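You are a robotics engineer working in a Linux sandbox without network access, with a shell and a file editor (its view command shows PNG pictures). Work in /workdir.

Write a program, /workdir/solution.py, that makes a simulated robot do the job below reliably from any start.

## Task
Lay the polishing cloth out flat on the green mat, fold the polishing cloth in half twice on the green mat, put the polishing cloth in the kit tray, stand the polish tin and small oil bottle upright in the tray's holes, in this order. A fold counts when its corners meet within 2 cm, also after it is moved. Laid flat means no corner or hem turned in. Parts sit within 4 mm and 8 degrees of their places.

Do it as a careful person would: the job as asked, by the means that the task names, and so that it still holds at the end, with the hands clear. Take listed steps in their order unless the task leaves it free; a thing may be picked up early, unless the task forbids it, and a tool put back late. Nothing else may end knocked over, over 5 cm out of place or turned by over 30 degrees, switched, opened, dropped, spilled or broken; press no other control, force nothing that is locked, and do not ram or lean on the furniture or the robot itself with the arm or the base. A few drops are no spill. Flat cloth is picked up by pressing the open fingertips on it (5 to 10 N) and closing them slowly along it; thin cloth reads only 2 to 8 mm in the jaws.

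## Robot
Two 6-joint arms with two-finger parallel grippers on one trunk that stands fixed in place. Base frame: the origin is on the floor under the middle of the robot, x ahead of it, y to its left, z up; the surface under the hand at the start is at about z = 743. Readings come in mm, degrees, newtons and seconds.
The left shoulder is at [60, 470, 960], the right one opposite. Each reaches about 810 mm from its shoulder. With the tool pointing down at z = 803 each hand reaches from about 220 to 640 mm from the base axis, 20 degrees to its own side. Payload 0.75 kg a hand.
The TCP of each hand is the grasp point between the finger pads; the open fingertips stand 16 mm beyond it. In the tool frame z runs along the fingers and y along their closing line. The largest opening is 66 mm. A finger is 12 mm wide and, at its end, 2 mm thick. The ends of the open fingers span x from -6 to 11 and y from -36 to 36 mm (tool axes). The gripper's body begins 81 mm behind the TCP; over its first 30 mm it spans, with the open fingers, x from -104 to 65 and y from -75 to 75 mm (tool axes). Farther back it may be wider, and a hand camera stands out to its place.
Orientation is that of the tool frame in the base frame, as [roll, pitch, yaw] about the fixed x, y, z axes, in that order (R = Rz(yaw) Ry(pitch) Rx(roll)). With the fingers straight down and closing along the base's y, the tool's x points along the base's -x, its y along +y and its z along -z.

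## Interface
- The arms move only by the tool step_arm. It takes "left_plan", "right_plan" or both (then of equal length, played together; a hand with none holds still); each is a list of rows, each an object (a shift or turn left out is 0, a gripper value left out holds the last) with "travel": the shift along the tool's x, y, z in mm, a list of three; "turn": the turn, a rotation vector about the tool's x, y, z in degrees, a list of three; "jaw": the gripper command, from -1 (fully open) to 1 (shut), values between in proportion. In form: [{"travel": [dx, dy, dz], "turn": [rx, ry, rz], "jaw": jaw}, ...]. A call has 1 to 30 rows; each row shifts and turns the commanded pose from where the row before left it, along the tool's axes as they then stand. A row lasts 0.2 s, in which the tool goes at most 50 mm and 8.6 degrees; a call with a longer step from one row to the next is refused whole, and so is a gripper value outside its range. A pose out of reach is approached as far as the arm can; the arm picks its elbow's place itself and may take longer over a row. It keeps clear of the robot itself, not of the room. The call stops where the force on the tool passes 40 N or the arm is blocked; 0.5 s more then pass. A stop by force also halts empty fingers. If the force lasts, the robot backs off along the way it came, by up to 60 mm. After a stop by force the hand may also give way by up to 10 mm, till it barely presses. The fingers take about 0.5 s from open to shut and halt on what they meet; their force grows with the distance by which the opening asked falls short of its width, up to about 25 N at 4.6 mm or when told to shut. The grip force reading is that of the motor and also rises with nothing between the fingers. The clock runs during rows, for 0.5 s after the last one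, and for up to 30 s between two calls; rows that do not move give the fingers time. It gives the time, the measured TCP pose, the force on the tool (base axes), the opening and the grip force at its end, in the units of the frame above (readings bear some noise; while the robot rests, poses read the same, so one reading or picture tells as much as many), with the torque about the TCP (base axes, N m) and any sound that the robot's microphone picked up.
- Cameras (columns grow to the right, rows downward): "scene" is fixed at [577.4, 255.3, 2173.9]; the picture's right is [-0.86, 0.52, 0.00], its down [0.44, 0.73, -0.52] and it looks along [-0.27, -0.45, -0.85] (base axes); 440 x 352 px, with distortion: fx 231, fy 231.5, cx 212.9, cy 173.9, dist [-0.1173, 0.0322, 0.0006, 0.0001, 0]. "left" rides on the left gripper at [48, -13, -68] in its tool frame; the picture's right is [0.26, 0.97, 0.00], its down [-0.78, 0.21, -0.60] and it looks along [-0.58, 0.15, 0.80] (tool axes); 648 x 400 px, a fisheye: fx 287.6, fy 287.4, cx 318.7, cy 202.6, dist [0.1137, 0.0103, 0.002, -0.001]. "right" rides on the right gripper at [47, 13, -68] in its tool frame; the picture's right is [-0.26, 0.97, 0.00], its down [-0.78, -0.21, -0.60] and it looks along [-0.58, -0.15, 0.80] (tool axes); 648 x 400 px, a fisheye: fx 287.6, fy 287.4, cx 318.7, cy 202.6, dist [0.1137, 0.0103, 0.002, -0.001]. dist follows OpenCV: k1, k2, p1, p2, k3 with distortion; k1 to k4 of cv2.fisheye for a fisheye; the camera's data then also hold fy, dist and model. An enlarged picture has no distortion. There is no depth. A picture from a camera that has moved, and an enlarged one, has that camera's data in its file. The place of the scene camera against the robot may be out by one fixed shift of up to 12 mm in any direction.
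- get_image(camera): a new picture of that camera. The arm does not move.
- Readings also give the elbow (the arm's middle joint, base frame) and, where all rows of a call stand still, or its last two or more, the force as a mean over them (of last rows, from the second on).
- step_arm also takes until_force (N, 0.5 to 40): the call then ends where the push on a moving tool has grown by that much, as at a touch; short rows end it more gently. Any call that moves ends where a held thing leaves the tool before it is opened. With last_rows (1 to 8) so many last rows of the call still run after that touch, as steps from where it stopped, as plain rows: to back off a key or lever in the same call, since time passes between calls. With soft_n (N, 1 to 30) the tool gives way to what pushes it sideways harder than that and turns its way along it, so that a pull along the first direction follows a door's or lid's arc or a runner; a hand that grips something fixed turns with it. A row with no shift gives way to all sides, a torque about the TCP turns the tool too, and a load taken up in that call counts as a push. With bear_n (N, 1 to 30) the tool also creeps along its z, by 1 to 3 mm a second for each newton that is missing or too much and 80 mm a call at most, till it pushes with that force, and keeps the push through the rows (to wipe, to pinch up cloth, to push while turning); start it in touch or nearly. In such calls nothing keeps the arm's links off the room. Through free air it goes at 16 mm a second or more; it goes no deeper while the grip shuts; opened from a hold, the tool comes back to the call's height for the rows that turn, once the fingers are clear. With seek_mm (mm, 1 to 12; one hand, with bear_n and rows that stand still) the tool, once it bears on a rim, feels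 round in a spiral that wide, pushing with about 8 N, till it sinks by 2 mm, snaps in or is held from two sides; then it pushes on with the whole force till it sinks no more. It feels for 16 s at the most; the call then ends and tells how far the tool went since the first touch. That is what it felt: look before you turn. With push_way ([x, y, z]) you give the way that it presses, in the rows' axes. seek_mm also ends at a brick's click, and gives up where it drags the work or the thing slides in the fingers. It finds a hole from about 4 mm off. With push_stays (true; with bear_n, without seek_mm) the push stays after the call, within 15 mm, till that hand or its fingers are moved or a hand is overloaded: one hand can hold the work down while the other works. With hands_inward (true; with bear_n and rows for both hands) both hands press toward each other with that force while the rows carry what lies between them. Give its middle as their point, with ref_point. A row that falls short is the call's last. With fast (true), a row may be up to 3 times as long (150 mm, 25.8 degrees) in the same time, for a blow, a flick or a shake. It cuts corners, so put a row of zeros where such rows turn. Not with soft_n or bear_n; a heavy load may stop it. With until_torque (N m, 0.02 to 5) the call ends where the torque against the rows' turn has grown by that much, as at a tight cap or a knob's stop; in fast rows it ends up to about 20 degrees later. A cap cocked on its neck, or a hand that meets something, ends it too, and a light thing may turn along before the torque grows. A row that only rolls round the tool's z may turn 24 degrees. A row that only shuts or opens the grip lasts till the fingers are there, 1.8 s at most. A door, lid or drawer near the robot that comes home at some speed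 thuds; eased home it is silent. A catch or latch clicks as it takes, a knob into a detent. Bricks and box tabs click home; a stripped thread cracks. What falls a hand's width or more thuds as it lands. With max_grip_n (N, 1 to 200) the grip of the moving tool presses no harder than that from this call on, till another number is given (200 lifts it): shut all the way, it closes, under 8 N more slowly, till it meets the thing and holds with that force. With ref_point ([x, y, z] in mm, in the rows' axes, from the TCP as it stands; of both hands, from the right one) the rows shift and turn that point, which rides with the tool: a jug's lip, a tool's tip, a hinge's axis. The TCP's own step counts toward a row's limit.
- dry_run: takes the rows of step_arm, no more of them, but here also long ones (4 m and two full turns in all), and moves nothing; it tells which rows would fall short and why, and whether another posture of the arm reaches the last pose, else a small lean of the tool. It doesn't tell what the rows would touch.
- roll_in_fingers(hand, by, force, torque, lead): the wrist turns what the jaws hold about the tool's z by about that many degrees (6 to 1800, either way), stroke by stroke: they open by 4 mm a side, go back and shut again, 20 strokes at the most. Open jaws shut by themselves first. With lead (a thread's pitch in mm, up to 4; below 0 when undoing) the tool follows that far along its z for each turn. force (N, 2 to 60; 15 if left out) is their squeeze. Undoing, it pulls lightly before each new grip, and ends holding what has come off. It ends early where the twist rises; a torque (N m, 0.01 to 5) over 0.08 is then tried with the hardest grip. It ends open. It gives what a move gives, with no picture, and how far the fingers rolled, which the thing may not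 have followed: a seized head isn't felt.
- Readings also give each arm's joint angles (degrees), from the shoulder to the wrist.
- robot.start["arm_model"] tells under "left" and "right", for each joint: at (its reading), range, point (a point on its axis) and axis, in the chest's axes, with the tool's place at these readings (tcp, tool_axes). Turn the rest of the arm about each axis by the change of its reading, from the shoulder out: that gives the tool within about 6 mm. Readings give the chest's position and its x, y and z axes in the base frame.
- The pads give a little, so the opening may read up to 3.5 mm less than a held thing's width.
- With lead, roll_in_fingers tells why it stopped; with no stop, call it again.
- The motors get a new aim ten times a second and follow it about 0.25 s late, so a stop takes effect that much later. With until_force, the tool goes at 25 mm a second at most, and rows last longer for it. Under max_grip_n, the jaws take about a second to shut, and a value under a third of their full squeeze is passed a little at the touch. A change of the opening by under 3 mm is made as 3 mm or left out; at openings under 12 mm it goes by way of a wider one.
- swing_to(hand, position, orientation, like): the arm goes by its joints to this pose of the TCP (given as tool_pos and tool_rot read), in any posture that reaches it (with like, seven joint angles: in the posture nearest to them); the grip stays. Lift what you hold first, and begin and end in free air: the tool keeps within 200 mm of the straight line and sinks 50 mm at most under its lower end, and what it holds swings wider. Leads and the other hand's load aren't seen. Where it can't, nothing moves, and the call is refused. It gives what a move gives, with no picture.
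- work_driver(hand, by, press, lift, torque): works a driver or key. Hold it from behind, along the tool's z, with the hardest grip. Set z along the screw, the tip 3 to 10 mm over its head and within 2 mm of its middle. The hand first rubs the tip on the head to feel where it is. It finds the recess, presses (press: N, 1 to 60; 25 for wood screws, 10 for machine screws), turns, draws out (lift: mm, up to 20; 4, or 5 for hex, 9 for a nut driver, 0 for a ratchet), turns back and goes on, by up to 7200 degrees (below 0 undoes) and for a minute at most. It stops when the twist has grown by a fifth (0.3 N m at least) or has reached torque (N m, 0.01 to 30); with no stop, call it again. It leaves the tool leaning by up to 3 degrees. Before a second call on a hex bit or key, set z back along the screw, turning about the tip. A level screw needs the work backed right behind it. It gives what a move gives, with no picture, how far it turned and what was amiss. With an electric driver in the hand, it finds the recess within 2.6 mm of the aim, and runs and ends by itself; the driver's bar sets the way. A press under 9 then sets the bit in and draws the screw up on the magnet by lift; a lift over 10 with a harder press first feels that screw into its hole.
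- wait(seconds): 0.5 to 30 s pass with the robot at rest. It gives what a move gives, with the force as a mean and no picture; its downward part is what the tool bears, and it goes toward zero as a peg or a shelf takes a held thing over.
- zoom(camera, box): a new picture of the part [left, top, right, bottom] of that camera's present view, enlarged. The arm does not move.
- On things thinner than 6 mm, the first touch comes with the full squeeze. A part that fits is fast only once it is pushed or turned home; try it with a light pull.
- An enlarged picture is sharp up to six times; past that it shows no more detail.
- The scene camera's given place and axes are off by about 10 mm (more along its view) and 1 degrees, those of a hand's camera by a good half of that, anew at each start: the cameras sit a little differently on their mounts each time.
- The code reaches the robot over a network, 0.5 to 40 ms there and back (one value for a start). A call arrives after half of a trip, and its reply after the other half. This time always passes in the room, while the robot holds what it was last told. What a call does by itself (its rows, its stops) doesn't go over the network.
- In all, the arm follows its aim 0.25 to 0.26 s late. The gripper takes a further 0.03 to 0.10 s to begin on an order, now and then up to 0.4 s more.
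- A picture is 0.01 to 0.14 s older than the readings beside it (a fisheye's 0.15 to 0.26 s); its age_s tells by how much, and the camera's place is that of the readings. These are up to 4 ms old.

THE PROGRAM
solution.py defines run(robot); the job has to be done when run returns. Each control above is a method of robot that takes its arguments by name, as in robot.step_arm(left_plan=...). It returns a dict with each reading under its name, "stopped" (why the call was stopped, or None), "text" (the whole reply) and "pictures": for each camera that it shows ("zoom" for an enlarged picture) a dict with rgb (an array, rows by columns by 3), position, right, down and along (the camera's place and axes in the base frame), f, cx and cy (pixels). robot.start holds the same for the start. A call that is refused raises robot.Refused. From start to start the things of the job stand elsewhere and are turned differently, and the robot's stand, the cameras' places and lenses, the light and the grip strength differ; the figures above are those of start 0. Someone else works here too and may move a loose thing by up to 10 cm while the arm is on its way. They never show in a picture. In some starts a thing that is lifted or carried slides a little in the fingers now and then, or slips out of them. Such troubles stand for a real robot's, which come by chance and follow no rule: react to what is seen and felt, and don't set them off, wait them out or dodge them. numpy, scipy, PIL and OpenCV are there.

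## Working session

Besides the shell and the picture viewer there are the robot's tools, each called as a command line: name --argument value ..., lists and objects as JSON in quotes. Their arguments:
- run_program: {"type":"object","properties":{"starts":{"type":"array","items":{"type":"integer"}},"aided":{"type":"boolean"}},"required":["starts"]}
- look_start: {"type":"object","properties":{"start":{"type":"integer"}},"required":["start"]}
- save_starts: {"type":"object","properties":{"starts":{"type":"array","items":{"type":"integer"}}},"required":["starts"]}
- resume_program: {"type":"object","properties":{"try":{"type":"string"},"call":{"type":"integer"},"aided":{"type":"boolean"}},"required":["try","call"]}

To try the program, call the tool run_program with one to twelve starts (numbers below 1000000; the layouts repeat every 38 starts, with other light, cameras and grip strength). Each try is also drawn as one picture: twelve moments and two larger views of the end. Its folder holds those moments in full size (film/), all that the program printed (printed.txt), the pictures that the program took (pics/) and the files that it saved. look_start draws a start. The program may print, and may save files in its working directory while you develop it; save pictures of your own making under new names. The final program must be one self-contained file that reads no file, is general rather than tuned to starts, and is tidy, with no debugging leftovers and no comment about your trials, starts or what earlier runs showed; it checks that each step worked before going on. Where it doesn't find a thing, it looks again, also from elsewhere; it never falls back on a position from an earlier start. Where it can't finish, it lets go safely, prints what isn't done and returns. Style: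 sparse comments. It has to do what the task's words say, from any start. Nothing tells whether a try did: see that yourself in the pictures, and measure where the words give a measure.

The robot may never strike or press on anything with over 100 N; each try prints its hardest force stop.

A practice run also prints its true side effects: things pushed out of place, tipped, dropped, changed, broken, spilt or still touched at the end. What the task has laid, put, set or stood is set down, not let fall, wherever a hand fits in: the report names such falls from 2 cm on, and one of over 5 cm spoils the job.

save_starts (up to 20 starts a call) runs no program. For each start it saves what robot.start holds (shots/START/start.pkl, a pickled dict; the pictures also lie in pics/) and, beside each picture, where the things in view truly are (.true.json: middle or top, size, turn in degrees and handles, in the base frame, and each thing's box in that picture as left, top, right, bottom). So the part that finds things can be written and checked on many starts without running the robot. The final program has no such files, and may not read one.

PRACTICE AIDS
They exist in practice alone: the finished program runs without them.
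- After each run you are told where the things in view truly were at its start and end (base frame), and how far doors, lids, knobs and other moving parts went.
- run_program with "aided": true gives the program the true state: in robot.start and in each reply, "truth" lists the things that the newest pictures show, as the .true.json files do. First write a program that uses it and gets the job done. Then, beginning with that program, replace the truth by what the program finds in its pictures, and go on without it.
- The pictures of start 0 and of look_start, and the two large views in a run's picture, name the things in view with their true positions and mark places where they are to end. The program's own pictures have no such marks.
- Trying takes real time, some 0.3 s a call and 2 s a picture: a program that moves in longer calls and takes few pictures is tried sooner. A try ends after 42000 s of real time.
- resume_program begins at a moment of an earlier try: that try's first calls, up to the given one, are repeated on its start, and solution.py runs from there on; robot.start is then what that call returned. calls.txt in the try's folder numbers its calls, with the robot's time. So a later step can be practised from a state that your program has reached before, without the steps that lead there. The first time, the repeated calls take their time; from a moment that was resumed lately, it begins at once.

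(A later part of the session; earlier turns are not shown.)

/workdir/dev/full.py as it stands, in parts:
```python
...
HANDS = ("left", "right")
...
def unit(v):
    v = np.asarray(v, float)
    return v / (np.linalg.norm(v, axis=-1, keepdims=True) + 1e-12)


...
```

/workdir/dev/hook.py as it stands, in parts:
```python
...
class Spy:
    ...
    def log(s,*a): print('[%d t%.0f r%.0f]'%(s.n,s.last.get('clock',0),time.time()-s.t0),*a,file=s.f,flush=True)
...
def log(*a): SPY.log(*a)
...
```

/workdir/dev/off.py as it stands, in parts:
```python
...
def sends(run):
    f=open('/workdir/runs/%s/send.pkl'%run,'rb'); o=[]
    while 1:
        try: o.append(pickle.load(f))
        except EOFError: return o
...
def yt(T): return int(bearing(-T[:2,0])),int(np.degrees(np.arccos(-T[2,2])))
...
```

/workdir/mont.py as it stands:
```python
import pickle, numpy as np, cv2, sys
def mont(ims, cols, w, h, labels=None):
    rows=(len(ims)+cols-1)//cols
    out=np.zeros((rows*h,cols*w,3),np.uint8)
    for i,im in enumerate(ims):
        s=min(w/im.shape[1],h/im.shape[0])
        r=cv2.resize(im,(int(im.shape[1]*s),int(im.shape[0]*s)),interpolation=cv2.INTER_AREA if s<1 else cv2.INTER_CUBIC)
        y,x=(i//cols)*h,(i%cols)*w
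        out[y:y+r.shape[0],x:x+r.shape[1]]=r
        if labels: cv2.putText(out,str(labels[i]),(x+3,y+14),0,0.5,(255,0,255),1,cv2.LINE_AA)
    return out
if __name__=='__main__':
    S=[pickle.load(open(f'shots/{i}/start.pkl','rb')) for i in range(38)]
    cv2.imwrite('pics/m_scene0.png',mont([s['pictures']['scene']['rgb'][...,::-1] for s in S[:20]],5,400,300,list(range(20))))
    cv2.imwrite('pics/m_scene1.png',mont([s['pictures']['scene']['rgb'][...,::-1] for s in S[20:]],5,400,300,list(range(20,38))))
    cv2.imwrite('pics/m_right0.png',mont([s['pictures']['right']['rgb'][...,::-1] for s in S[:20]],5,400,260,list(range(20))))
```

```bash
cd /workdir/dev; cat > t73.py <<'E'
from off import *
import collections
R=[]
for f in sorted(sum([glob.glob('/workdir/runs/%s/log.txt'%p) for p in sys.argv[1].split(',')],[])):
    run=f.split('/')[-2]; S=sends(run)
    for h in HANDS:
        J=[s for s in S if s['h']==h and 'scoop' in s['by']]
        i=0
        while i<len(J):
            g=J[i:i+4]; i+=4
            if len(g)<4: break
            a,b,c,d=g
            if a['gap']>34: continue
            T=a['T']; R.append((run[4:],h[0],a['n'],round(a['gap']),yt(T)[1],(a['P']-T)[2,3],a['F'][2],b['stop'],b['gap'],c['gap'],d['gap'],np.degrees(np.arcsin((a['P'])[2,1]))*np.sign((b['T']-T)[:3,3]@T[:3,1]), (b['P']-a['P'])[:3,3]@unit((b['T']-T)[:3,3])))
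by=collections.defaultdict(list)
for r in R: by[r[3]].append(r[10])
for k in sorted(by): print(k,len(by[k]),np.mean(np.array(by[k])>=.9).round(2),np.sort(by[k]))
if len(sys.argv)>2:
  for r in R: print('%s %s %d g%d t%d z%.1f F%.0f stop%d %.1f %.1f %.1f roll%.1f stride%.1f'%r)
E
python3 t73.py '071*,072*' v
```

```text
19 5 0.6 [0.  0.  1.4 1.6 1.7]
20 98 0.61 [0.  0.  0.  0.  0.  0.  0.  0.  0.  0.  0.  0.  0.  0.  0.  0.  0.  0.  0.  0.  0.  0.  0.  0.  0.  0.  0.  0.  0.  0.2 0.3 0.5 0.6 0.7 0.7 0.7 0.8 0.8 0.9 1.1 1.1 1.1 1.2 1.2 1.3 1.3 1.3
 1.4 1.4 1.4 1.4 1.5 1.5 1.5 1.5 1.5 1.5 1.5 1.5 1.5 1.5 1.5 1.6 1.6 1.6 1.6 1.6 1.6 1.6 1.6 1.6 1.6 1.6 1.6 1.6 1.6 1.6 1.6 1.6 1.6 1.6 1.6 1.6 1.8 1.8 1.8 1.8 1.8 1.8 1.8 1.8 1.9 1.9 1.9
 1.9 1.9 2.  2.3]
21 12 0.75 [0.  0.  0.  1.2 1.3 1.4 1.5 1.6 1.7 1.7 1.8 1.8]
23 2 1.0 [1.5 1.6]
24 7 0.86 [0.  1.6 1.6 1.7 1.7 1.7 1.8]
25 1 0.0 [0.]
29 2 0.0 [0. 0.]
30 1 0.0 [0.]
31 22 1.0 [1.3 1.4 1.4 1.5 1.5 1.6 1.6 1.6 1.7 1.8 1.8 1.8 1.9 1.9 1.9 1.9 1.9 1.9 2.  2.2 2.3 2.3]
start0 l 42 g20 t18 z-0.0 F10 stop0 1.3 1.1 1.1 roll1.5 stride7.7
start0 l 80 g20 t12 z-0.1 F12 stop1 4.0 0.0 0.0 roll1.5 stride4.8
start0 l 93 g20 t13 z-0.4 F11 stop0 4.4 0.2 0.2 roll4.4 stride7.4
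start0 l 104 g23 t12 z0.1 F12 stop0 1.8 1.5 1.5 roll1.9 stride4.9
start0 l 132 g31 t6 z-1.3 F8 stop0 1.8 1.8 1.8 roll-0.3 stride-0.0
start0 r 42 g21 t23 z-3.9 F8 stop0 0.0 0.0 0.0 roll1.5 stride6.9
start0 r 53 g20 t23 z-3.5 F10 stop0 1.8 1.8 1.8 roll3.6 stride9.2
start0 r 80 g20 t17 z0.7 F11 stop1 3.3 1.5 1.3 roll1.2 stride6.9
start0 r 132 g31 t18 z-1.3 F10 stop0 2.2 2.2 2.2 roll0.2 stride-0.2
start10 l 41 g20 t1 z-1.1 F15 stop0 0.0 0.0 0.0 roll1.3 stride8.4
start10 l 52 g20 t4 z-1.0 F13 stop0 1.6 1.6 1.6 roll4.3 stride5.5
start10 l 78 g31 t6 z-1.1 F6 stop0 1.6 1.6 1.6 roll0.2 stride0.0
start10 r 41 g20 t1 z0.4 F15 stop0 1.6 1.6 1.6 roll1.6 stride7.1
start10 r 78 g31 t18 z-0.3 F9 stop0 1.5 1.5 1.3 roll0.1 stride0.2
start11 l 41 g20 t6 z0.1 F12 stop0 0.9 0.6 0.6 roll1.6 stride3.8
start11 l 52 g20 t7 z-0.3 F16 stop0 1.9 1.9 1.9 roll4.8 stride-0.7
start11 l 76 g31 t17 z-1.3 F4 stop0 1.6 1.6 1.6 roll-0.1 stride0.1
start11 r 41 g20 t1 z2.6 F17 stop0 1.6 1.6 1.6 roll1.1 stride3.5
start11 r 76 g31 t6 z1.6 F13 stop0 1.9 1.9 1.9 roll-0.1 stride0.0
start13 l 41 g19 t36 z1.8 F11 stop0 1.7 1.7 1.7 roll1.5 stride4.4
start13 l 84 g31 t6 z1.0 F9 stop0 1.4 1.4 1.4 roll0.4 stride0.1
start13 r 41 g20 t1 z-1.0 F13 stop0 0.7 0.7 0.7 roll1.4 stride6.1
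start13 r 52 g20 t4 z-0.5 F10 stop0 1.4 1.4 1.4 roll4.0 stride10.7
start13 r 84 g31 t18 z-1.2 F6 stop0 1.7 1.7 1.4 roll0.1 stride0.1
start14 l 41 g20 t18 z0.5 F13 stop1 6.5 1.5 1.5 roll1.9 stride4.7
start14 l 90 g31 t6 z-0.2 F7 stop0 1.9 1.9 1.7 roll0.1 stride0.0
start14 r 41 g20 t6 z-1.4 F14 stop1 6.1 0.0 0.0 roll1.9 stride3.2
start14 r 54 g20 t8 z-0.8 F11 stop0 0.0 0.0 0.0 roll4.4 stride7.1
start14 r 65 g24 t6 z-1.3 F14 stop0 1.7 1.7 1.7 roll1.4 stride7.2
start14 r 90 g31 t18 z-1.5 F7 stop0 2.3 2.3 2.3 roll-0.2 stride-0.2
start20 l 41 g20 t1 z-1.0 F15 stop0 0.0 0.0 0.0 roll1.5 stride5.8
start20 l 52 g20 t4 z-1.3 F12 stop1 3.1 1.6 1.6 roll4.6 stride2.5
start20 l 78 g31 t17 z-2.2 F7 stop0 1.6 1.6 1.6 roll0.0 stride-0.0
start20 r 41 g21 t41 z1.4 F12 stop0 1.2 1.2 1.2 roll1.5 stride5.3
start20 r 78 g31 t5 z-0.4 F8 stop0 2.0 2.0 2.0 roll0.3 stride0.1
start21 l 45 g21 t18 z-0.2 F14 stop0 0.0 0.0 0.0 roll1.6 stride6.9
start21 l 56 g20 t18 z-0.2 F12 stop1 10.3 2.3 2.3 roll4.5 stride4.3
start21 l 85 g19 t5 z-1.2 F12 stop1 4.0 0.0 0.0 roll1.0 stride6.1
start21 l 98 g20 t6 z-1.7 F13 stop1 3.7 1.4 1.4 roll4.2 stride5.9
start21 l 128 g31 t6 z-0.9 F8 stop0 1.9 1.9 1.9 roll-0.4 stride0.2
start21 r 45 g21 t11 z-1.4 F11 stop0 1.6 1.6 1.6 roll1.5 stride6.1
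start21 r 85 g21 t1 z-2.2 F10 stop1 3.4 1.7 1.7 roll1.5 stride2.6
start21 r 128 g31 t18 z-1.3 F7 stop0 2.0 2.0 1.9 roll0.1 stride-0.0
start26 l 46 g20 t6 z-1.3 F10 stop1 3.4 1.4 1.4 roll1.6 stride8.5
start26 l 75 g31 t18 z-2.1 F4 stop0 1.6 1.5 1.5 roll0.1 stride-0.1
start26 r 46 g19 t1 z0.3 F13 stop1 4.6 1.9 1.6 roll1.6 stride6.5
start26 r 75 g30 t6 z-0.1 F9 stop0 0.0 0.0 0.0 roll0.2 stride0.1
start26 r 86 g31 t3 z-0.3 F9 stop0 2.0 2.0 1.9 roll-0.1 stride0.0
start3 l 45 g20 t1 z-0.4 F14 stop0 0.0 0.0 0.0 roll1.5 stride5.1
start3 l 58 g20 t4 z-0.7 F13 stop0 1.3 1.3 1.3 roll4.6 stride5.6
start3 l 84 g31 t18 z-1.3 F6 stop0 1.8 1.8 1.8 roll0.1 stride0.1
start3 r 45 g20 t18 z2.0 F15 stop0 1.8 1.8 1.8 roll1.5 stride5.5
start3 r 84 g31 t6 z1.6 F11 stop0 1.8 1.8 1.8 roll0.4 stride0.2
start7 l 45 g20 t30 z1.7 F11 stop1 3.4 1.1 1.1 roll1.7 stride8.3
start7 l 82 g31 t6 z0.6 F9 stop0 1.5 1.5 1.5 roll-0.1 stride-0.1
start7 r 45 g20 t1 z-0.7 F12 stop1 2.7 0.8 0.8 roll1.3 stride2.3
start7 r 58 g20 t4 z-0.7 F12 stop0 1.5 1.5 1.5 roll4.5 stride3.1
start7 r 82 g31 t17 z-1.6 F7 stop0 2.3 2.3 2.3 roll0.2 stride-0.0
start8 l 45 g20 t18 z0.4 F13 stop1 6.4 0.0 0.0 roll1.7 stride5.4
start8 l 63 g20 t18 z-0.1 F18 stop1 3.8 1.6 1.6 roll4.5 stride7.9
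start8 l 104 g31 t17 z-1.5 F4 stop0 1.9 1.9 1.9 roll-0.1 stride0.1
start8 r 45 g20 t12 z-1.9 F15 stop1 6.1 0.0 0.0 roll1.7 stride2.8
start8 r 63 g20 t13 z-1.8 F8 stop1 3.8 0.0 0.0 roll4.2 stride6.7
start8 r 76 g24 t12 z-1.2 F14 stop0 1.6 1.6 1.6 roll1.4 stride7.1
start8 r 104 g31 t6 z-1.8 F7 stop0 1.9 1.9 1.9 roll-0.1 stride-0.0
start9 l 45 g20 t30 z4.2 F14 stop0 0.0 0.0 0.0 roll1.7 stride6.0
start9 l 56 g20 t30 z1.8 F16 stop0 0.8 0.8 0.8 roll4.9 stride4.2
start9 l 67 g23 t30 z2.7 F14 stop0 1.6 1.6 1.6 roll1.9 stride4.0
start9 l 98 g20 t1 z0.1 F13 stop1 6.5 1.6 1.3 roll1.7 stride4.0
start9 l 135 g20 t1 z0.2 F13 stop0 7.8 7.3 1.6 roll1.7 stride3.3
start9 l 158 g20 t1 z0.2 F12 stop0 0.8 0.8 0.5 roll1.6 stride3.7
start9 l 169 g20 t4 z0.1 F12 stop0 1.6 1.6 1.6 roll4.7 stride3.4
start9 l 192 g20 t1 z0.3 F10 stop0 1.6 1.6 1.6 roll1.7 stride4.3
start9 l 215 g20 t1 z0.5 F13 stop0 7.3 2.1 1.6 roll1.5 stride3.8
start9 l 237 g20 t1 z0.2 F10 stop1 3.4 1.8 1.6 roll1.4 stride4.6
start9 r 45 g20 t6 z0.0 F13 stop0 1.8 1.8 1.8 roll1.3 stride6.2
start9 r 98 g20 t1 z1.2 F15 stop1 7.3 0.0 0.0 roll1.7 stride3.9
start9 r 111 g20 t4 z1.5 F16 stop0 7.5 6.0 1.8 roll4.6 stride8.1
start9 r 135 g20 t1 z1.3 F14 stop0 7.8 4.7 1.8 roll1.9 stride3.6
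start9 r 158 g20 t1 z1.4 F19 stop0 1.6 1.6 1.6 roll1.5 stride7.0
start9 r 192 g20 t1 z1.7 F18 stop0 7.8 7.8 1.6 roll1.7 stride5.1
start9 r 215 g20 t1 z1.6 F14 stop0 1.8 1.8 1.8 roll1.6 stride6.7
start9 r 237 g20 t12 z2.0 F18 stop1 3.6 1.6 1.6 roll1.3 stride6.9
start10 l 42 g20 t12 z0.1 F11 stop0 1.6 1.5 1.5 roll1.9 stride5.2
start10 l 81 g20 t6 z-1.5 F13 stop0 0.0 0.0 0.0 roll1.5 stride5.7
start10 l 92 g20 t7 z-1.7 F11 stop0 0.0 0.0 0.0 roll4.2 stride5.4
start10 l 103 g25 t6 z-1.5 F0 stop0 0.0 0.0 0.0 roll1.8 stride21.7
start10 l 114 g29 t6 z-2.0 F12 stop0 0.0 0.0 0.0 roll2.5 stride25.6
start10 l 143 g20 t11 z-1.9 F11 stop0 0.0 0.0 0.0 roll1.0 stride7.7
start10 l 154 g20 t12 z-2.3 F14 stop0 1.3 1.3 1.2 roll4.0 stride7.4
start10 l 180 g20 t23 z-0.1 F12 stop0 2.1 1.9 1.9 roll1.7 stride6.5
start10 r 42 g20 t11 z-1.0 F13 stop0 0.0 0.0 0.0 roll1.5 stride7.9
start10 r 53 g20 t12 z-1.2 F12 stop0 1.9 1.8 1.8 roll4.7 stride8.4
start10 r 81 g20 t11 z-0.2 F12 stop0 2.1 1.9 1.9 roll1.9 stride5.4
start10 r 143 g21 t23 z0.5 F10 stop0 1.3 1.3 1.3 roll1.6 stride5.7
start10 r 180 g21 t12 z1.1 F14 stop0 1.8 1.8 1.8 roll1.9 stride4.6
start11 l 41 g20 t6 z-0.0 F10 stop0 0.0 0.0 0.0 roll1.8 stride5.9
start11 l 52 g20 t7 z-0.4 F16 stop1 6.5 1.6 1.6 roll4.8 stride3.4
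start11 l 80 g20 t11 z0.1 F4 stop0 1.6 1.6 1.6 roll1.4 stride3.8
start11 l 134 g20 t17 z-0.1 F14 stop1 3.4 1.6 1.6 roll1.8 stride2.0
start11 r 41 g20 t1 z2.5 F16 stop0 1.6 1.6 1.6 roll1.4 stride3.8
start11 r 80 g20 t17 z0.5 F-5 stop0 0.0 0.0 0.0 roll1.9 stride7.8
start11 r 93 g20 t16 z0.8 F-0 stop1 17.1 0.0 0.0 roll3.4 stride2.0
start11 r 106 g24 t17 z1.3 F15 stop1 3.4 1.6 1.6 roll1.4 stride6.4
start11 r 134 g20 t18 z2.5 F16 stop1 3.4 1.2 1.2 roll1.3 stride5.6
start13 l 41 g20 t36 z1.6 F11 stop1 2.0 1.0 0.7 roll1.4 stride4.1
start13 l 55 g19 t36 z1.9 F12 stop1 3.7 1.4 1.4 roll-4.6 stride3.2
start13 l 94 g21 t23 z2.3 F15 stop1 3.7 1.4 1.4 roll1.4 stride4.7
start13 r 41 g20 t1 z-1.0 F15 stop1 3.4 0.7 0.7 roll1.3 stride4.0
start13 r 55 g20 t4 z-0.9 F9 stop1 3.1 0.0 0.0 roll4.5 stride5.1
start13 r 70 g24 t1 z-0.9 F12 stop0 1.7 1.7 1.7 roll1.6 stride6.1
start13 r 94 g20 t12 z-0.1 F12 stop1 3.7 0.3 0.3 roll1.7 stride6.5
start13 r 107 g20 t12 z0.1 F12 stop0 1.7 1.4 1.4 roll4.0 stride7.2
start14 l 41 g20 t18 z0.3 F13 stop0 1.5 1.5 1.5 roll1.7 stride2.6
start14 l 88 g21 t18 z0.6 F12 stop1 6.3 1.7 1.7 roll1.8 stride2.6
start14 r 41 g20 t6 z-1.3 F14 stop0 0.0 0.0 0.0 roll1.4 stride5.9
start14 r 52 g20 t8 z-1.1 F11 stop0 0.0 0.0 0.0 roll4.4 stride8.0
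start14 r 63 g24 t6 z-1.8 F15 stop0 1.7 1.7 1.7 roll1.8 stride5.3
start14 r 88 g21 t23 z-0.3 F13 stop1 5.9 1.5 1.5 roll1.5 stride6.1
start20 l 41 g20 t1 z-1.1 F14 stop0 0.0 0.0 0.0 roll1.3 stride7.3
start20 l 53 g20 t4 z-1.3 F17 stop1 3.5 1.6 1.6 roll4.1 stride8.5
start20 l 81 g20 t11 z-1.0 F11 stop0 1.6 1.6 1.6 roll1.4 stride6.8
start20 r 41 g21 t35 z1.1 F12 stop0 0.0 0.0 0.0 roll1.4 stride4.6
start20 r 53 g20 t35 z1.2 F14 stop1 3.5 2.0 2.0 roll-4.5 stride0.6
start20 r 81 g20 t23 z0.6 F10 stop0 1.6 1.6 1.6 roll1.4 stride7.3
start26 l 46 g20 t6 z-1.5 F12 stop0 1.6 1.5 1.5 roll1.5 stride6.7
start26 l 84 g20 t17 z-2.9 F7 stop0 1.8 1.8 1.6 roll1.6 stride4.8
start26 l 110 g20 t12 z-0.8 F12 stop1 7.6 0.0 0.0 roll1.7 stride4.6
start26 l 123 g20 t12 z3.0 F-3 stop0 0.0 0.0 0.0 roll4.2 stride6.9
start26 l 134 g24 t12 z9.1 F0 stop0 0.0 0.0 0.0 roll0.9 stride7.0
start26 l 145 g29 t12 z10.2 F-1 stop0 0.0 0.0 0.0 roll2.3 stride10.8
start26 r 46 g19 t1 z0.3 F15 stop0 0.0 0.0 0.0 roll1.7 stride6.3
start26 r 57 g20 t4 z0.0 F14 stop0 6.3 1.8 1.8 roll4.5 stride8.3
start26 r 84 g20 t11 z0.0 F13 stop0 1.9 1.9 1.9 roll1.9 stride6.1
start26 r 110 g20 t29 z0.9 F9 stop1 6.3 1.1 0.9 roll1.2 stride3.9
start3 l 45 g20 t1 z-0.4 F16 stop0 0.0 0.0 0.0 roll1.3 stride7.2
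start3 l 56 g20 t4 z-0.7 F12 stop0 1.5 1.5 1.5 roll4.6 stride4.4
start3 l 82 g20 t6 z-0.4 F12 stop0 0.0 0.0 0.0 roll1.7 stride7.1
start3 l 93 g20 t7 z-0.4 F11 stop1 4.0 0.0 0.0 roll4.6 stride10.4
start3 l 105 g24 t6 z-0.7 F11 stop0 1.8 1.5 1.8 roll1.8 stride7.8
start3 r 45 g20 t18 z1.8 F15 stop0 1.8 1.8 1.5 roll1.7 stride5.1
start3 r 82 g21 t35 z3.3 F12 stop0 2.0 1.8 1.8 roll1.2 stride6.1
start7 l 45 g20 t30 z1.6 F9 stop1 3.0 1.5 1.5 roll1.9 stride6.9
start7 l 75 g20 t35 z-1.6 F6 stop1 3.4 1.5 1.5 roll1.6 stride1.7
start7 l 111 g20 t17 z2.0 F13 stop1 3.8 0.0 0.0 roll1.3 stride3.8
start7 l 124 g20 t17 z1.8 F10 stop1 7.6 1.5 1.5 roll-4.0 stride4.2
start7 r 45 g20 t1 z-0.8 F12 stop1 3.4 1.1 1.1 roll1.8 stride0.9
start7 r 75 g20 t11 z-0.7 F16 stop1 3.8 0.0 0.0 roll1.5 stride7.6
start7 r 88 g20 t12 z-0.8 F14 stop0 1.5 1.5 1.5 roll4.9 stride5.9
start7 r 111 g20 t17 z0.2 F13 stop1 3.0 1.9 1.9 roll1.6 stride4.1
```

```bash
cd /workdir; sed -n '/^\[110 /,/^\[151 /p' runs/072_start26/log.txt | cut -c1-200; sed -n '108,126p' runs/072_start26/calls.txt | tr '\n' ';'; echo;  sed -n '/^\[81 /,/^\[120 /p' runs/072_start10/log.txt | cut -c1-200; cd dev; cat > t74.py <<'E'
from off import *
run,h,a,b=sys.argv[1:5]
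for s in sends(run):
    if s['h'][0]==h and int(a)<=s['n']<=int(b): print(s['n'],s['by'][-3:-1],int(s['stop']),'goal',s['goal'].round(1),'cmd-q',(s['cmd']-s['q']).round(1),'err',(s['P']-s['T'])[:3,3].round(1))
E
python3 t74.py 072_start26 l 105 136; python3 t74.py 072_start10 l 89 106
```

```text
[110 t167 r331] jaws [('l', array([-0.3,  1.1, -0.8]), array([-5.,  2., 12.]), 20.2, 0.1), ('r', array([2.2, 0.7, 0.9]), array([1., 0., 9.]), 20.2, 1.1)]
[111 t170 r340] STOP step_arm stopped in row 8 (left hand): the held thing left the tool; 
[114 t172 r349] jaws [('l', array([-0.3, -0. ,  0.1]), array([-1.,  1.,  2.]), 0.0, 24.9), ('r', array([ 0.5,  0.1, -1. ]), array([10.,  5.,  0.]), 1.1, 27.5)]
[117 t176 r356] jaws [('l', array([-3.1,  0.1, -5.5]), array([-4.,  2.,  2.]), 20.0, 0.1)]
[120 t178 r362] find_edge ('left', array([ 8., -7.]))
[123 t182 r370] jaws [('l', array([-1.7, -2.7,  3. ]), array([11., -5., -3.]), 20.0, 0.0)]
[125 t186 r378] jaws [('l', array([-1.3, -1.4, -0.4]), array([ 8., -2.,  1.]), 0.0, 24.7)]
[128 t189 r385] jaws [('l', array([-7.3, -2.2, -7.3]), array([-9.,  5.,  7.]), 20.4, 0.1)]
[131 t191 r391] look left learnt [-1.  -6.3  1.8]
[131 t191 r391] find_edge ('left', array([ 9.9, -3.9]))
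[134 t195 r398] jaws [('l', array([ 0.7, -1.5,  9.1]), array([-10.,   4.,   0.]), 23.6, 0.1)]
[136 t199 r407] jaws [('l', array([ 1.9, -1. , -0.4]), array([ 6., -2., -0.]), 0.0, 25.1)]
[139 t202 r413] jaws [('l', array([-3. , -0.8, -7.6]), array([-10.,   5.,   3.]), 24.0, 0.1)]
[142 t205 r419] look left learnt [-1.6 -4.4 -0.4]
[142 t205 r419] find_edge ('left', array([-0.3,  0.9]))
[145 t209 r426] jaws [('l', array([ 0.8,  0. , 10.2]), array([10., -5., -1.]), 29.1, 0.0)]
[147 t213 r436] jaws [('l', array([-0.4,  3.1, -0.4]), array([ 6., -2., -2.]), 0.0, 24.9)]
[150 t216 r442] jaws [('l', array([-3.8,  2.3, -6.8]), array([-12.,   6.,   2.]), 29.0, 0.1)]
[151 t217 r445] pinch (False, [29.0, 0.9], [('l', [186, 55, 2], -89, 12), ('r', [189, -204, 3], 79, 29)], 'W22')
108 165.1 s step_arm;109 166.3 s step_arm;110 167.2 s step_arm;111 169.9 s step_arm;112 170.6 s swing_to;113 171.4 s swing_to;114 172.5 s step_arm;115 173.5 s step_arm;116 174.4 s step_arm;117 175.6 s step_arm;118 176.9 s step_arm;119 178.0 s wait;120 178.0 s get_image;121 179.5 s step_arm;122 180.7 s step_arm;123 181.6 s step_arm;124 184.6 s step_arm;125 185.7 s step_arm;126 186.7 s step_arm;
[81 t126 r222] jaws [('l', array([ 0.2,  0.8, -1.5]), array([ 2.,  0., 13.]), 20.2, 0.0), ('r', array([-1.1, -0.1, -0.2]), array([-3., -7., 12.]), 19.9, 0.3)]
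[83 t130 r243] jaws [('l', array([ 0. , -0.6, -0.6]), array([-12.,  12.,   2.]), 0.0, 25.5), ('r', array([-1.6, -0.9,  0.7]), array([-0.,  2., -2.]), 1.9, 32.7)]
[86 t134 r255] jaws [('l', array([-1.5, -3. ,  2.3]), array([-5.,  4.,  1.]), 19.9, 0.1)]
[89 t136 r263] find_edge ('left', array([5.2, 1.2]))
[92 t140 r273] jaws [('l', array([-1.3,  1.1, -1.7]), array([-2.,  1., 11.]), 19.9, 0.0)]
[94 t150 r299] jaws [('l', array([0.3, 0.7, 0.4]), array([-12.,  11.,   2.]), 0.0, 14.7)]
[97 t152 r306] jaws [('l', array([-0.8,  0.6, -1.6]), array([-4.,  4.,  2.]), 21.4, 0.0)]
[100 t155 r314] find_edge ('left', array([ 4.2, -2.3]))
[103 t158 r323] jaws [('l', array([-0.7, -2.1, -1.5]), array([-3.,  3.,  0.]), 24.6, 0.8)]
[105 t162 r335] jaws [('l', array([ 17.8, -14.8,  83.5]), array([ 1., -1., -3.]), 0.0, 25.8)]
[108 t165 r342] jaws [('l', array([ 13.9, -11.4,  69.5]), array([-1.,  1.,  2.]), 23.8, 0.1)]
[111 t168 r351] find_edge ('left', array([-0.2,  0.9]))
[114 t171 r361] jaws [('l', array([-1.5,  0.9, -2. ]), array([ 8., -6., 12.]), 29.1, 1.0)]
[116 t175 r371] jaws [('l', array([ 16.1, -12.8,  74.4]), array([ 2., -0., -4.]), 0.0, 25.9)]
[119 t178 r378] jaws [('l', array([ 12.4, -10.4,  62.3]), array([-6.,  5.,  1.]), 28.9, 0.2)]
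[120 t180 r381] pinch (False, [28.9, 1.9], [('l', [152, 116, 1], -172, 6), ('r', [-104, 116, 2], 17, 11)], 'W22')
108 ['pinch', 'move'] 0 goal [ 25.3  61.6  43.4   9.6  73.7 -67.9] cmd-q [ 0.1 -0.3 -0.2  0.3  0.1 -0.4] err [2.4 3.2 0.3]
109 ['pinch', 'move'] 0 goal [ 25.3  63.1  43.5   9.7  72.1 -68.3] cmd-q [ 0.2 -0.3 -0.2  0.3 -0.1 -0.5] err [-0.   1.1 -0. ]
110 ['g', 'jaws'] 0 goal [ 25.3  63.1  43.5   9.7  72.1 -68.3] cmd-q [ 0.2  0.8  0.2 -0.1  0.  -0.2] err [-0.3  1.1 -0.8]
113 ['pinch', 'scoop'] 1 goal [ 25.4  61.5  47.   10.1  70.4 -68.8] cmd-q [ 0.3 -1.2 -0.7  0.1  0.5  0. ] err [ 1.1 -0.4  0.1]
114 ['g', 'jaws'] 0 goal [ 25.4  61.5  47.   10.1  70.4 -68.8] cmd-q [ 0.3 -1.2 -0.6  0.1  0.1  0.1] err [-0.3 -0.   0.1]
115 ['scoop', 'move'] 0 goal [ 25.6  58.9  47.9   9.7  71.8 -68. ] cmd-q [ 0.4 -2.5  0.1 -0.2  0.   0.5] err [-1.2 -0.4 -2.7]
116 ['pinch', 'move'] 0 goal [ 25.6  60.1  48.1   9.8  70.5 -68.3] cmd-q [ 0.3 -0.8 -0.2  0.2 -0.3 -0.3] err [-3.8  0.7 -5.7]
117 ['g', 'jaws'] 0 goal [ 25.6  60.1  48.1   9.8  70.5 -68.3] cmd-q [ 0.3 -0.8 -0.2  0.2 -0.1 -0.2] err [-3.1  0.1 -5.5]
118 ['pinch', 'move'] 0 goal [ 25.3  58.5  41.9   9.3  78.2 -66.9] cmd-q [-0.2 -2.2 -1.5 -0.3  0.4  0.3] err [-2.5 -2.2 -2.3]
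121 ['pinch', 'move'] 0 goal [ 25.1  71.1  24.5  10.3  85.6 -65.6] cmd-q [ 0.1 -1.3  0.   0.5 -0.4  0.2] err [3.8 0.5 8.5]
122 ['pinch', 'move'] 0 goal [ 25.1  72.5  24.6  10.3  84.1 -66. ] cmd-q [ 0.2 -1.2  0.   0.1 -0.7 -0.3] err [ 3.3 -2.5 16.3]
123 ['g', 'jaws'] 0 goal [ 25.1  72.5  24.6  10.3  84.1 -66. ] cmd-q [-0.1 -1.2 -1.9  0.1  0.9  0. ] err [-1.7 -2.7  3. ]
124 ['pinch', 'scoop'] 0 goal [ 25.5  68.   33.8  10.5  79.5 -66.7] cmd-q [ 0.5 -0.4  0.7 -0.1  0.2 -0.3] err [-0.3 -1.5 -0.5]
125 ['g', 'jaws'] 0 goal [ 25.5  68.   33.8  10.5  79.5 -66.7] cmd-q [ 0.4 -1.7  0.4  0.1 -0.2 -0.3] err [-1.3 -1.4 -0.4]
126 ['scoop', 'move'] 0 goal [ 25.5  66.1  33.6  10.4  81.4 -66.2] cmd-q [ 0.3 -1.8 -1.1  0.   0.5  0.2] err [-5.1 -1.2 -6.7]
127 ['pinch', 'move'] 0 goal [ 25.5  67.2  33.8  10.5  80.2 -66.5] cmd-q [ 0.3 -0.2 -0.7  0.1 -0.5 -0.3] err [-7.7  0.2 -8.4]
128 ['g', 'jaws'] 0 goal [ 25.5  67.2  33.8  10.5  80.2 -66.5] cmd-q [ 0.1 -0.4 -0.1  0.1 -0.6 -0.2] err [-7.3 -2.2 -7.3]
129 ['pinch', 'move'] 0 goal [ 25.1  69.3  20.5  10.2  91.2 -64.3] cmd-q [ 0.1 -2.  -2.  -0.1  0.5  0.7] err [ -4.9  -0.1 -10.7]
132 ['pinch', 'move'] 0 goal [ 25.5  70.1  26.2   9.1  82.  -65.8] cmd-q [ 0.3  0.4 -2.  -0.1  0.5 -0.1] err [-6.7 -0.1 -5.9]
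133 ['pinch', 'move'] 0 goal [ 25.5  71.6  26.4   9.1  80.4 -66.2] cmd-q [ 0.1 -0.6 -1.3  0.1  0.2 -0.1] err [ 3.7 -3.9 16.1]
134 ['g', 'jaws'] 0 goal [ 25.5  71.6  26.4   9.1  80.4 -66.2] cmd-q [ 0.1 -0.9 -1.6  0.2  0.3 -0.1] err [ 0.7 -1.5  9.1]
135 ['pinch', 'scoop'] 0 goal [ 25.9  66.9  35.9   9.4  75.7 -66.8] cmd-q [ 0.5 -1.1  1.4  0.  -0.5 -0.1] err [ 3.3 -0.9 -0.5]
136 ['g', 'jaws'] 0 goal [ 25.9  66.9  35.9   9.4  75.7 -66.8] cmd-q [ 0.5 -2.2  0.7  0.1 -0.7 -0.2] err [ 1.9 -1.  -0.4]
90 ['pinch', 'move'] 0 goal [  38.2   62.9   40.3   -2.3   68.4 -133.6] cmd-q [-0.2 -0.4 -0.4  0.1  0.4 -0.2] err [-3.2 -3.4 -1.3]
91 ['pinch', 'move'] 0 goal [  38.2   64.4   40.5   -2.4   66.8 -133.6] cmd-q [-0.1 -0.5 -0.6 -0.1 -0.2  0.1] err [-2.2  1.6 -1.4]
92 ['g', 'jaws'] 0 goal [  38.2   64.4   40.5   -2.4   66.8 -133.6] cmd-q [-0.1  0.7 -0.1  0.1  0.2  0.1] err [-1.3  1.1 -1.7]
93 ['pinch', 'scoop'] 0 goal [  38.8   66.8   35.7   -2.4   69.2 -133.1] cmd-q [ 0.7  0.7 -1.   0.4  0.5  0.2] err [ 2.   4.6 -1.1]
94 ['g', 'jaws'] 0 goal [  38.8   66.8   35.7   -2.4   69.2 -133.1] cmd-q [ 0.4 -0.9 -0.4 -0.  -0.3  0.3] err [0.3 0.7 0.4]
95 ['scoop', 'move'] 0 goal [  38.8   65.    35.4   -2.4   71.3 -133.1] cmd-q [ 0.3 -2.4 -0.7  0.1  0.1  0.1] err [ 1.2 -0.5  3.1]
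96 ['pinch', 'move'] 0 goal [  38.8   66.    35.6   -2.4   70.  -133.1] cmd-q [ 0.4 -0.6 -0.1 -0.  -0.   0.3] err [ 1.8 -1.1  3.3]
97 ['g', 'jaws'] 0 goal [  38.8   66.    35.6   -2.4   70.  -133.1] cmd-q [ 0.3 -1.  -0.2  0.1 -0.4  0.1] err [-0.8  0.6 -1.6]
98 ['pinch', 'move'] 0 goal [  38.2   60.    38.6   -2.3   73.1 -133.7] cmd-q [-0.2 -2.2 -0.5  0.1  0.  -0.2] err [ 2.  -1.5  6.2]
101 ['pinch', 'move'] 0 goal [  39.    69.4   27.2   -4.5   77.2 -132.8] cmd-q [ 0.3 -0.1 -1.7  0.1  0.2  0.4] err [-1.3  0.8  2.3]
102 ['pinch', 'move'] 0 goal [  39.    70.8   27.4   -4.5   75.6 -132.7] cmd-q [ 0.1 -1.2  0.2  0.  -0.4  0.4] err [ 2.6 -4.4  7.1]
103 ['g', 'jaws'] 0 goal [  39.    70.8   27.4   -4.5   75.6 -132.7] cmd-q [ 0.2 -1.2 -0.8  0.   0.5  0.4] err [-0.7 -2.1 -1.5]
104 ['pinch', 'scoop'] 0 goal [  39.7   78.9   11.    -4.5   83.9 -132.6] cmd-q [ 0.3 -0.7 -4.4  0.1  1.7  0.1] err [ 15.9 -13.5  78.4]
105 ['g', 'jaws'] 0 goal [  39.7   78.9   11.    -4.5   83.9 -132.6] cmd-q [ 0.3 -0.5 -4.5  0.1  1.8  0.1] err [ 17.8 -14.8  83.5]
106 ['scoop', 'move'] 0 goal [  39.7   77.1   11.    -4.5   85.8 -132.7] cmd-q [ 0.3  1.6 -8.   0.3  4.2 -0.1] err [ 14.8 -11.7  66. ]
```

```bash
cd /workdir; cat src/h_kit.py; sed -n 1,107p src/g_kitsight.py
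```

```text
# ---------------------------------------------------------------- packing the tin and the bottle

class KitWork:
    """Finds the tray and the parts, and stands the parts in their holes."""

    # where to look, in turn: middle and half size
    AREAS = [((0, 310), (230, 60)), ((0, -370), (200, 130)), ((0, 0), (230, 230)), ((-130, 330), (130, 130)),
             ((150, 330), (150, 130)), ((-80, -420), (170, 200)), ((100, -420), (220, 200)), ((300, 0), (90, 300))]

    def __init__(self, rig):
        self.rig = rig
        self.arms = rig.arms
        self.feet = {}
        self.tray = None
        self.relay = at(np.clip(rig.front - [70, 0], 60 - MAT_HALF, MAT_HALF - 60), 0)

    def views(self, areas):
        for centre, half in areas:
            hand = self.rig.nearer(centre)
            self.rig.withdraw([OTHER[hand]])
            view = self.rig.inspect(hand, box_of(centre, half))
            if view:
                yield view

    def note(self, part, foot):
        self.feet[part] = foot
        self.rig.things[part.name] = (foot[:2], np.full(2, part.radius), foot[2] + part.height)

    def locate(self, *parts):
        """Looks for the parts where they were last seen, then all over the bench."""
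        missing = list(parts)
        for view in self.views([(self.feet[part], (110, 110)) for part in parts if part in self.feet] + self.AREAS):
            for part in missing[:]:
                foot = part.find(view)
                if foot is not None:
                    self.note(part, foot)
                    missing.remove(part)
            if not missing:
                return
        raise Failure(f"the {missing[0].name} was not found standing on the bench")

    def locate_tray(self):
        last = [] if self.tray is None else [(self.tray[:2, 3], self.rig.things["tray"][1] + 27)]
        for view in self.views(last + sorted(self.AREAS, key=lambda area: area[0][1] >= 0)):
            self.tray = find_tray(view)
            if self.tray is not None:
                self.rig.things["tray"] = (self.tray[:2, 3], np.abs(self.tray[:2, :2]) @ TRAY_HALF - 12, TRAY_TOP)
                return
        raise Failure("the kit tray was not found")

    def grip_poses(self, hand, part, goal):
        """Hand poses that hold the part where it stands and with its foot at goal; or None."""
        arm, rise = self.arms[hand], part.grip * UP
        turns, tilts = (a.ravel() for a in np.meshgrid(np.arange(-120, 121, 15), np.arange(0, 41, 5)))
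        picks = hand_pose(self.feet[part] + rise, arm.outward(self.feet[part]) + turns, tilts)
        drops = hand_pose(goal + rise, arm.outward(goal), tilts)
        self.rig.things.pop(part.name)
        ok = self.rig.clear_above(hand, picks) & self.rig.clear_above(hand, drops)
        cost = tilts / 10 + (turns / 70) ** 2 - np.minimum(self.rig.room(hand, arm.solve(picks)), 45) / 8
        self.note(part, self.feet[part])
        best = np.argmin(cost + 99 * ~ok)
        return (picks[best], drops[best]) if ok[best] else None

    def grasp(self, hand, part, pose):
        """Grips the part; returns its foot's place in the hand, or None."""
        rig, arm = self.rig, self.arms[hand]
        over = shifted(pose, (part.height - part.grip + 14) * UP)
        rig.swing({hand: shifted(over, 45 * UP)}, {hand: FULL_GAP})
        rig.settle(hand, over, 3)
        foot = part.find(rig.look(hand, learn=False), self.feet[part], 15)
        if foot is None:
            return None
        rig.things.pop(part.name)
        rig.settle(hand, shifted(over, foot - self.feet[part]), 1.2)
        if rig.move({hand: shifted(pose, foot - self.feet[part])}, 50, close=True):
            return None
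        rig.jaws([hand], 2 * part.radius + np.array([8, 4, 0, -10, -10]))
        return apply(np.linalg.inv(arm.pose), foot) if self.holding(hand, part) else None

    def holding(self, hand, part):
        return abs(self.arms[hand].gap - 2 * part.radius + 1.5) < 5

    def carry(self, hand, part, inhand, pose):
        """Carries the part just clear of everything till the hand is 12 mm above this pose."""
        rig, first = self.rig, self.arms[hand].target
        start, end = apply(first, inhand), apply(pose, inhand)
        ways = []
        for via in [(start + end) / 2, *ring_of(start, 80), *ring_of(end, 80)]:
            feet = np.vstack([np.linspace(a, b, int(norm(b - a) / 15) + 2) for a, b in ((start, via), (via, end))])
            tops = [top * (norm(np.maximum(np.abs(feet[:, :2] - centre) - half, 0)) < part.radius + 18)
                    for centre, half, top in rig.things.values()]
            feet[:, 2] = ndimage.maximum_filter1d(np.max(tops, 0), 3) + 12
            run = np.r_[0, np.cumsum(norm(np.diff(feet, axis=0)))]
            turns = rot_z(wrap(bearing(pose[:, 1]) - bearing(first[:, 1])) * np.clip((run - 50) / max(run[-1] - 90, 1), 0, 1))
            poses = frame(feet, turns @ first[:3, :3]) @ frame(-inhand)
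            ways.append((feet[:, 2].sum() + 20 * feet[:, 2].max() + 1e4 * (~rig.feasible({hand: poses})).sum(), poses))
        stopped = rig.move({hand: min(ways, key=lambda way: way[0])[1]}, 110, ease=True)
        self.feet[part] = apply(self.arms[hand].pose, inhand)
        return not stopped and self.holding(hand, part)

    def set_down(self, hand, part, inhand, pose):
        """Stands the held part on the mat, where both hands reach it."""
        if not self.carry(hand, part, inhand, pose):
            return False
        self.rig.move({hand: shifted(pose, 7 * UP)}, 30)
        self.rig.trim([hand])
        self.rig.move({hand: shifted(pose, -1.5 * UP)}, 20)
        self.feet[part] = at(apply(self.arms[hand].pose, inhand), 0)
        return True

    def insert(self, hand, part, inhand):
        """Lowers the part from just above its hole into it; tells whether it went down."""
        rig, arm = self.rig, self.arms[hand]
        for attempt in range(4):
            view = rig.look(hand, learn=False)
            foot = part.find(view, apply(arm.pose, inhand), 15, held=True)
            tray, quality = fit_tray(view, self.tray, [1, 1, 0, 0], [1.5, 0.8, 0.4, 0.2])
            if quality < 0.1 or not self.holding(hand, part):
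                return False
            inhand = inhand if foot is None else apply(np.linalg.inv(arm.pose), foot)
            rim = shifted(arm.target, apply(tray, part.hole) - apply(arm.target, inhand))
            rig.settle(hand, shifted(rim, 5 * UP), 0.7)
            rig.move({hand: shifted(rim, -7 * UP)}, 20, close=True)
            if arm.pose[2, 3] > rim[2, 3] - 3.5 and attempt:
                rig.seek(hand)
            if arm.pose[2, 3] < rim[2, 3] - 3.5:
                rig.move({hand: shifted(rim, -(HOLE_DEPTH + 2) * UP)}, 20, close=True)
                if arm.pose[2, 3] < rim[2, 3] - HOLE_DEPTH + 5:
                    return True
            rig.move({hand: shifted(rim, 12 * UP)}, 40, close=True)
        return False

    def let_go(self, hand, part):
        pose = self.arms[hand].target
        self.rig.jaws([hand], [2 * part.radius + 1, 2 * part.radius + 7, FULL_GAP])
        self.rig.move({hand: shifted(pose, (part.height - part.grip + 35) * UP)}, 70, ease=True, close=True)
        self.rig.trim([hand])
        self.note(part, self.feet[part])

    def seated(self, part, view):
        """Whether the view shows the part on the floor of its hole."""
        tray, _ = fit_tray(view, self.tray, [1, 1, 0, 0], [1.5, 0.8, 0.4])
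        seat = apply(tray, part.hole) - HOLE_DEPTH * UP
        foot = part.find(view, seat)
        return foot is not None and norm(foot - seat) < part.play + 2

    def stow(self, part):
        """Stands the part in its hole, by way of the mat if the tray's hand cannot reach it."""
        self.locate(part)
        for _ in range(8):
            packer = self.rig.nearer(self.tray[:2, 3])
            hand = packer if self.grip_poses(packer, part, self.relay) else OTHER[packer]
            if hand == packer:
                self.locate_tray()
            hole = apply(self.tray, part.hole)
            poses = self.grip_poses(hand, part, hole if hand == packer else self.relay)
            if poses is None:
                raise Failure(f"the {part.name} is out of reach")
            self.rig.withdraw([OTHER[hand]])
            inhand = self.grasp(hand, part, poses[0])
            placed = inhand is not None
            if placed and hand == packer:
                placed = self.carry(hand, part, inhand, poses[1])
                if placed and self.insert(hand, part, inhand):
                    self.feet[part] = hole - HOLE_DEPTH * UP
                elif placed:
                    turn = rot_z(self.arms[hand].outward(self.relay) - self.arms[hand].outward(hole))
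                    placed = self.set_down(hand, part, inhand, frame(self.relay + part.grip * UP, turn @ poses[1][:3, :3]))
            elif placed:
                placed = self.set_down(hand, part, inhand, poses[1])
            self.let_go(hand, part)
            view = self.rig.look(hand, learn=False)
            self.rig.withdraw([hand])
            if self.seated(part, view):
                return
            if not placed:
                self.locate(part)
        raise Failure(f"the {part.name} could not be stood in its hole")
# ---------------------------------------------------------------- seeing the kit

BENCH = -3.0
TRAY_TOP = 27.0
TRAY_FLOOR = 2.0
HOLE_DEPTH = 14.0
TRAY_HALF = np.array([155.0, 116.0])
WELL = np.array([-39.0, 0.0, 0.0])
WELL_HALF = np.array([110.0, 110.0])


class Part:
    """A round thing that stands upright, known by the colours along some of its rings."""

    def __init__(self, name, radius, height, grip, hole, play, rings):
        self.name, self.radius, self.height, self.grip = name, radius, height, grip
        self.hole, self.play, self.rings = at(hole, TRAY_TOP), play, rings

    def find(self, view, near=None, within=25.0, held=False):
        """The middle of the part's foot, or None."""
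        red = np.clip((-view.over_red - 0.25) / 0.6, 0, 1) * (view.over_blue < 0.7)
        brown = np.clip((-view.over_red - 0.12) / 0.25, 0, 1) * np.clip((view.over_red + 1.2) / 0.2, 0, 1)
        grey = np.exp(-(view.over_red ** 2 + (view.over_blue - 0.15) ** 2) / 0.2 ** 2)
        layers = {"red": red, "brown": brown, "grey": grey}
        layers.update({"not " + colour: 1 - layer for colour, layer in layers.items()})

        def score(feet, _=None):
            facing = bearing(view.pose[:3, 3] - feet)[:, None]
            shares = []
            for colour, rings in self.rings.items():
                z, radius, angle = np.array([(z, radius, side * angle) for z, radius, *arc in rings
                                             for angle in np.arange(*arc, 12) for side in (-1, 1)]).T
                ring = radius[:, None] * heading(facing + angle)
                points = feet[:, None] + np.dstack([ring, np.broadcast_to(z, ring.shape[:2])])
                shares.append(view.sample(layers[colour], points).mean(1))
            return np.prod(shares, 0)

        colour, rings = next(iter(self.rings.items()))
        level = BENCH if near is None else near[2]
        seen = view.ground(np.argwhere(grow(layers[colour] > 0.7, 3))[::3, ::-1], level + rings[0][0])
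        cells = np.unique(np.round(seen[norm(seen - view.pose[:3, 3]) < 700, :2] / 12), axis=0)
        cells = np.unique((4 * cells[:, None] + np.argwhere(np.ones((9, 9))) - 4).reshape(-1, 2), axis=0)
        feet = np.c_[3 * cells, np.where((near is None) & (np.abs(3 * cells) < MAT_HALF).all(1), 0, level)]
        feet = feet if near is None else feet[norm(feet - near) < within]
        if not len(feet):
            return None
        foot, quality = climb(score, feet[np.argmax(score(feet))], [1, 1, 1.5 * held], [1.5, 1, 0.6, 0.4, 0.2])
        return foot if quality > (0.36 if near is None else 0.2) else None


# rings by colour: height, radius, and arc to either side of the direction toward the camera
TIN = Part("polish tin", 27.5, 28.0, 17.0, (111.3, 72.5), 2.0, {
    "red": [(28, 21, 6, 180), (28, 23, 6, 180), (28, 23.9, 6, 180)],
    "not red": [(28, 24.9, 6, 180), (28, 26, 6, 180)]})
BOTTLE = Part("small oil bottle", 16.0, 75.0, 30.0, (111.3, -82.0), 1.5, {
    "brown": [(55, 12.5, 6, 115), (60, 10.8, 6, 100), (48.5, 15.5, 6, 55)],
    "grey": [(75, 8.6, 6, 180), (64.5, 9.2, 6, 75), (45.5, 16, 6, 55), (43, 16, 6, 55)],
    "not grey": [(75, 10.3, 114, 180), (61.5, 9.8, 6, 70)],
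    "not brown": [(50, 16.5, 70, 130), (45.5, 16, 6, 60), (64, 9.2, 6, 75)]})


def tray_edges(eye):
    """Points on the tray's edges in its own frame, the way off the wood, and which are its outline."""
    points, normals = [], []
    for centre, half in ((np.zeros(2), TRAY_HALF), (WELL[:2], -WELL_HALF)):
        for normal in np.round(heading(np.arange(4) * 90)):
            points.append(centre + half * (normal + perp(normal) * np.linspace(-0.95, 0.95, 30)[:, None]))
            normals.append(np.tile(normal, (30, 1)))
    for part in (TIN, BOTTLE):
        normals.append(heading(np.arange(30) * 12))
        points.append(part.hole[:2] - (part.radius + part.play) * normals[-1])
    points, normals = np.vstack(points), np.vstack(normals)
    outline = np.arange(len(points)) < 120
    walls = outline & (((eye[:2] - points) * normals).sum(1) > 0)
    return np.c_[points, np.where(walls, BENCH, TRAY_TOP)], np.c_[normals, np.zeros(len(points))], outline


def fit_tray(view, guess, scales, steps):
    """The tray's pose near a guess, and the share of its edges that are seen there."""
    points, normals, outline = tray_edges(apply(np.linalg.inv(guess), view.pose[:3, 3]))

    def score(moves, step):
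        poses = guess @ frame(moves[:, :3], rot_z(moves[:, 3]))
        sides = [(points + side * max(0.7 * step, 0.5) * normals) @ np.swapaxes(poses[:, :3, :3], 1, 2)
                 + poses[:, None, :3, 3] for side in (-1, 1)]
        colour = np.diff([view.sample(view.over_red, side[:, outline]) for side in sides], axis=0)[0]
        shade = -np.diff([view.sample(view.light, side[:, ~outline]) for side in sides], axis=0)[0]
        return np.tanh(np.maximum(np.c_[colour, shade], 0) / 0.2).mean(1)

    move, quality = climb(score, np.zeros(4), scales, steps)
    return guess @ frame(at(move, 0), rot_z(move[3])), quality


def find_tray(view):
    """The tray's pose, with x toward its holes, from a view of all of it; or None."""
    wood = shrink((np.hypot(view.over_red + 0.17, 0.6 * (view.over_blue - 0.36)) < 0.15) & (view.light > 3.9), 1)
    if not wood.any():
        return None
    labels, _ = ndimage.label(grow(wood, 5))
    pixels = np.argwhere(grow(wood & (labels == np.argmax(np.bincount(labels[wood]))), 1))[:, ::-1]
    centre, size, angle = cv2.minAreaRect(view.ground(pixels, TRAY_TOP)[:, :2].astype(np.float32))
    if np.abs(np.sort(size)[::-1] - 2 * TRAY_HALF).max() > 35:
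        return None
    fits = [fit_tray(view, frame(at(centre, 0), rot_z(angle + 90 * (size[1] > size[0]) + turn)),
                     [1, 1, 0, 0.25], [5, 3, 1.5, 0.8, 0.4]) for turn in (0, 180)]
    pose, quality = max(fits, key=lambda fit: fit[1])
    return pose if quality > 0.25 else None
```

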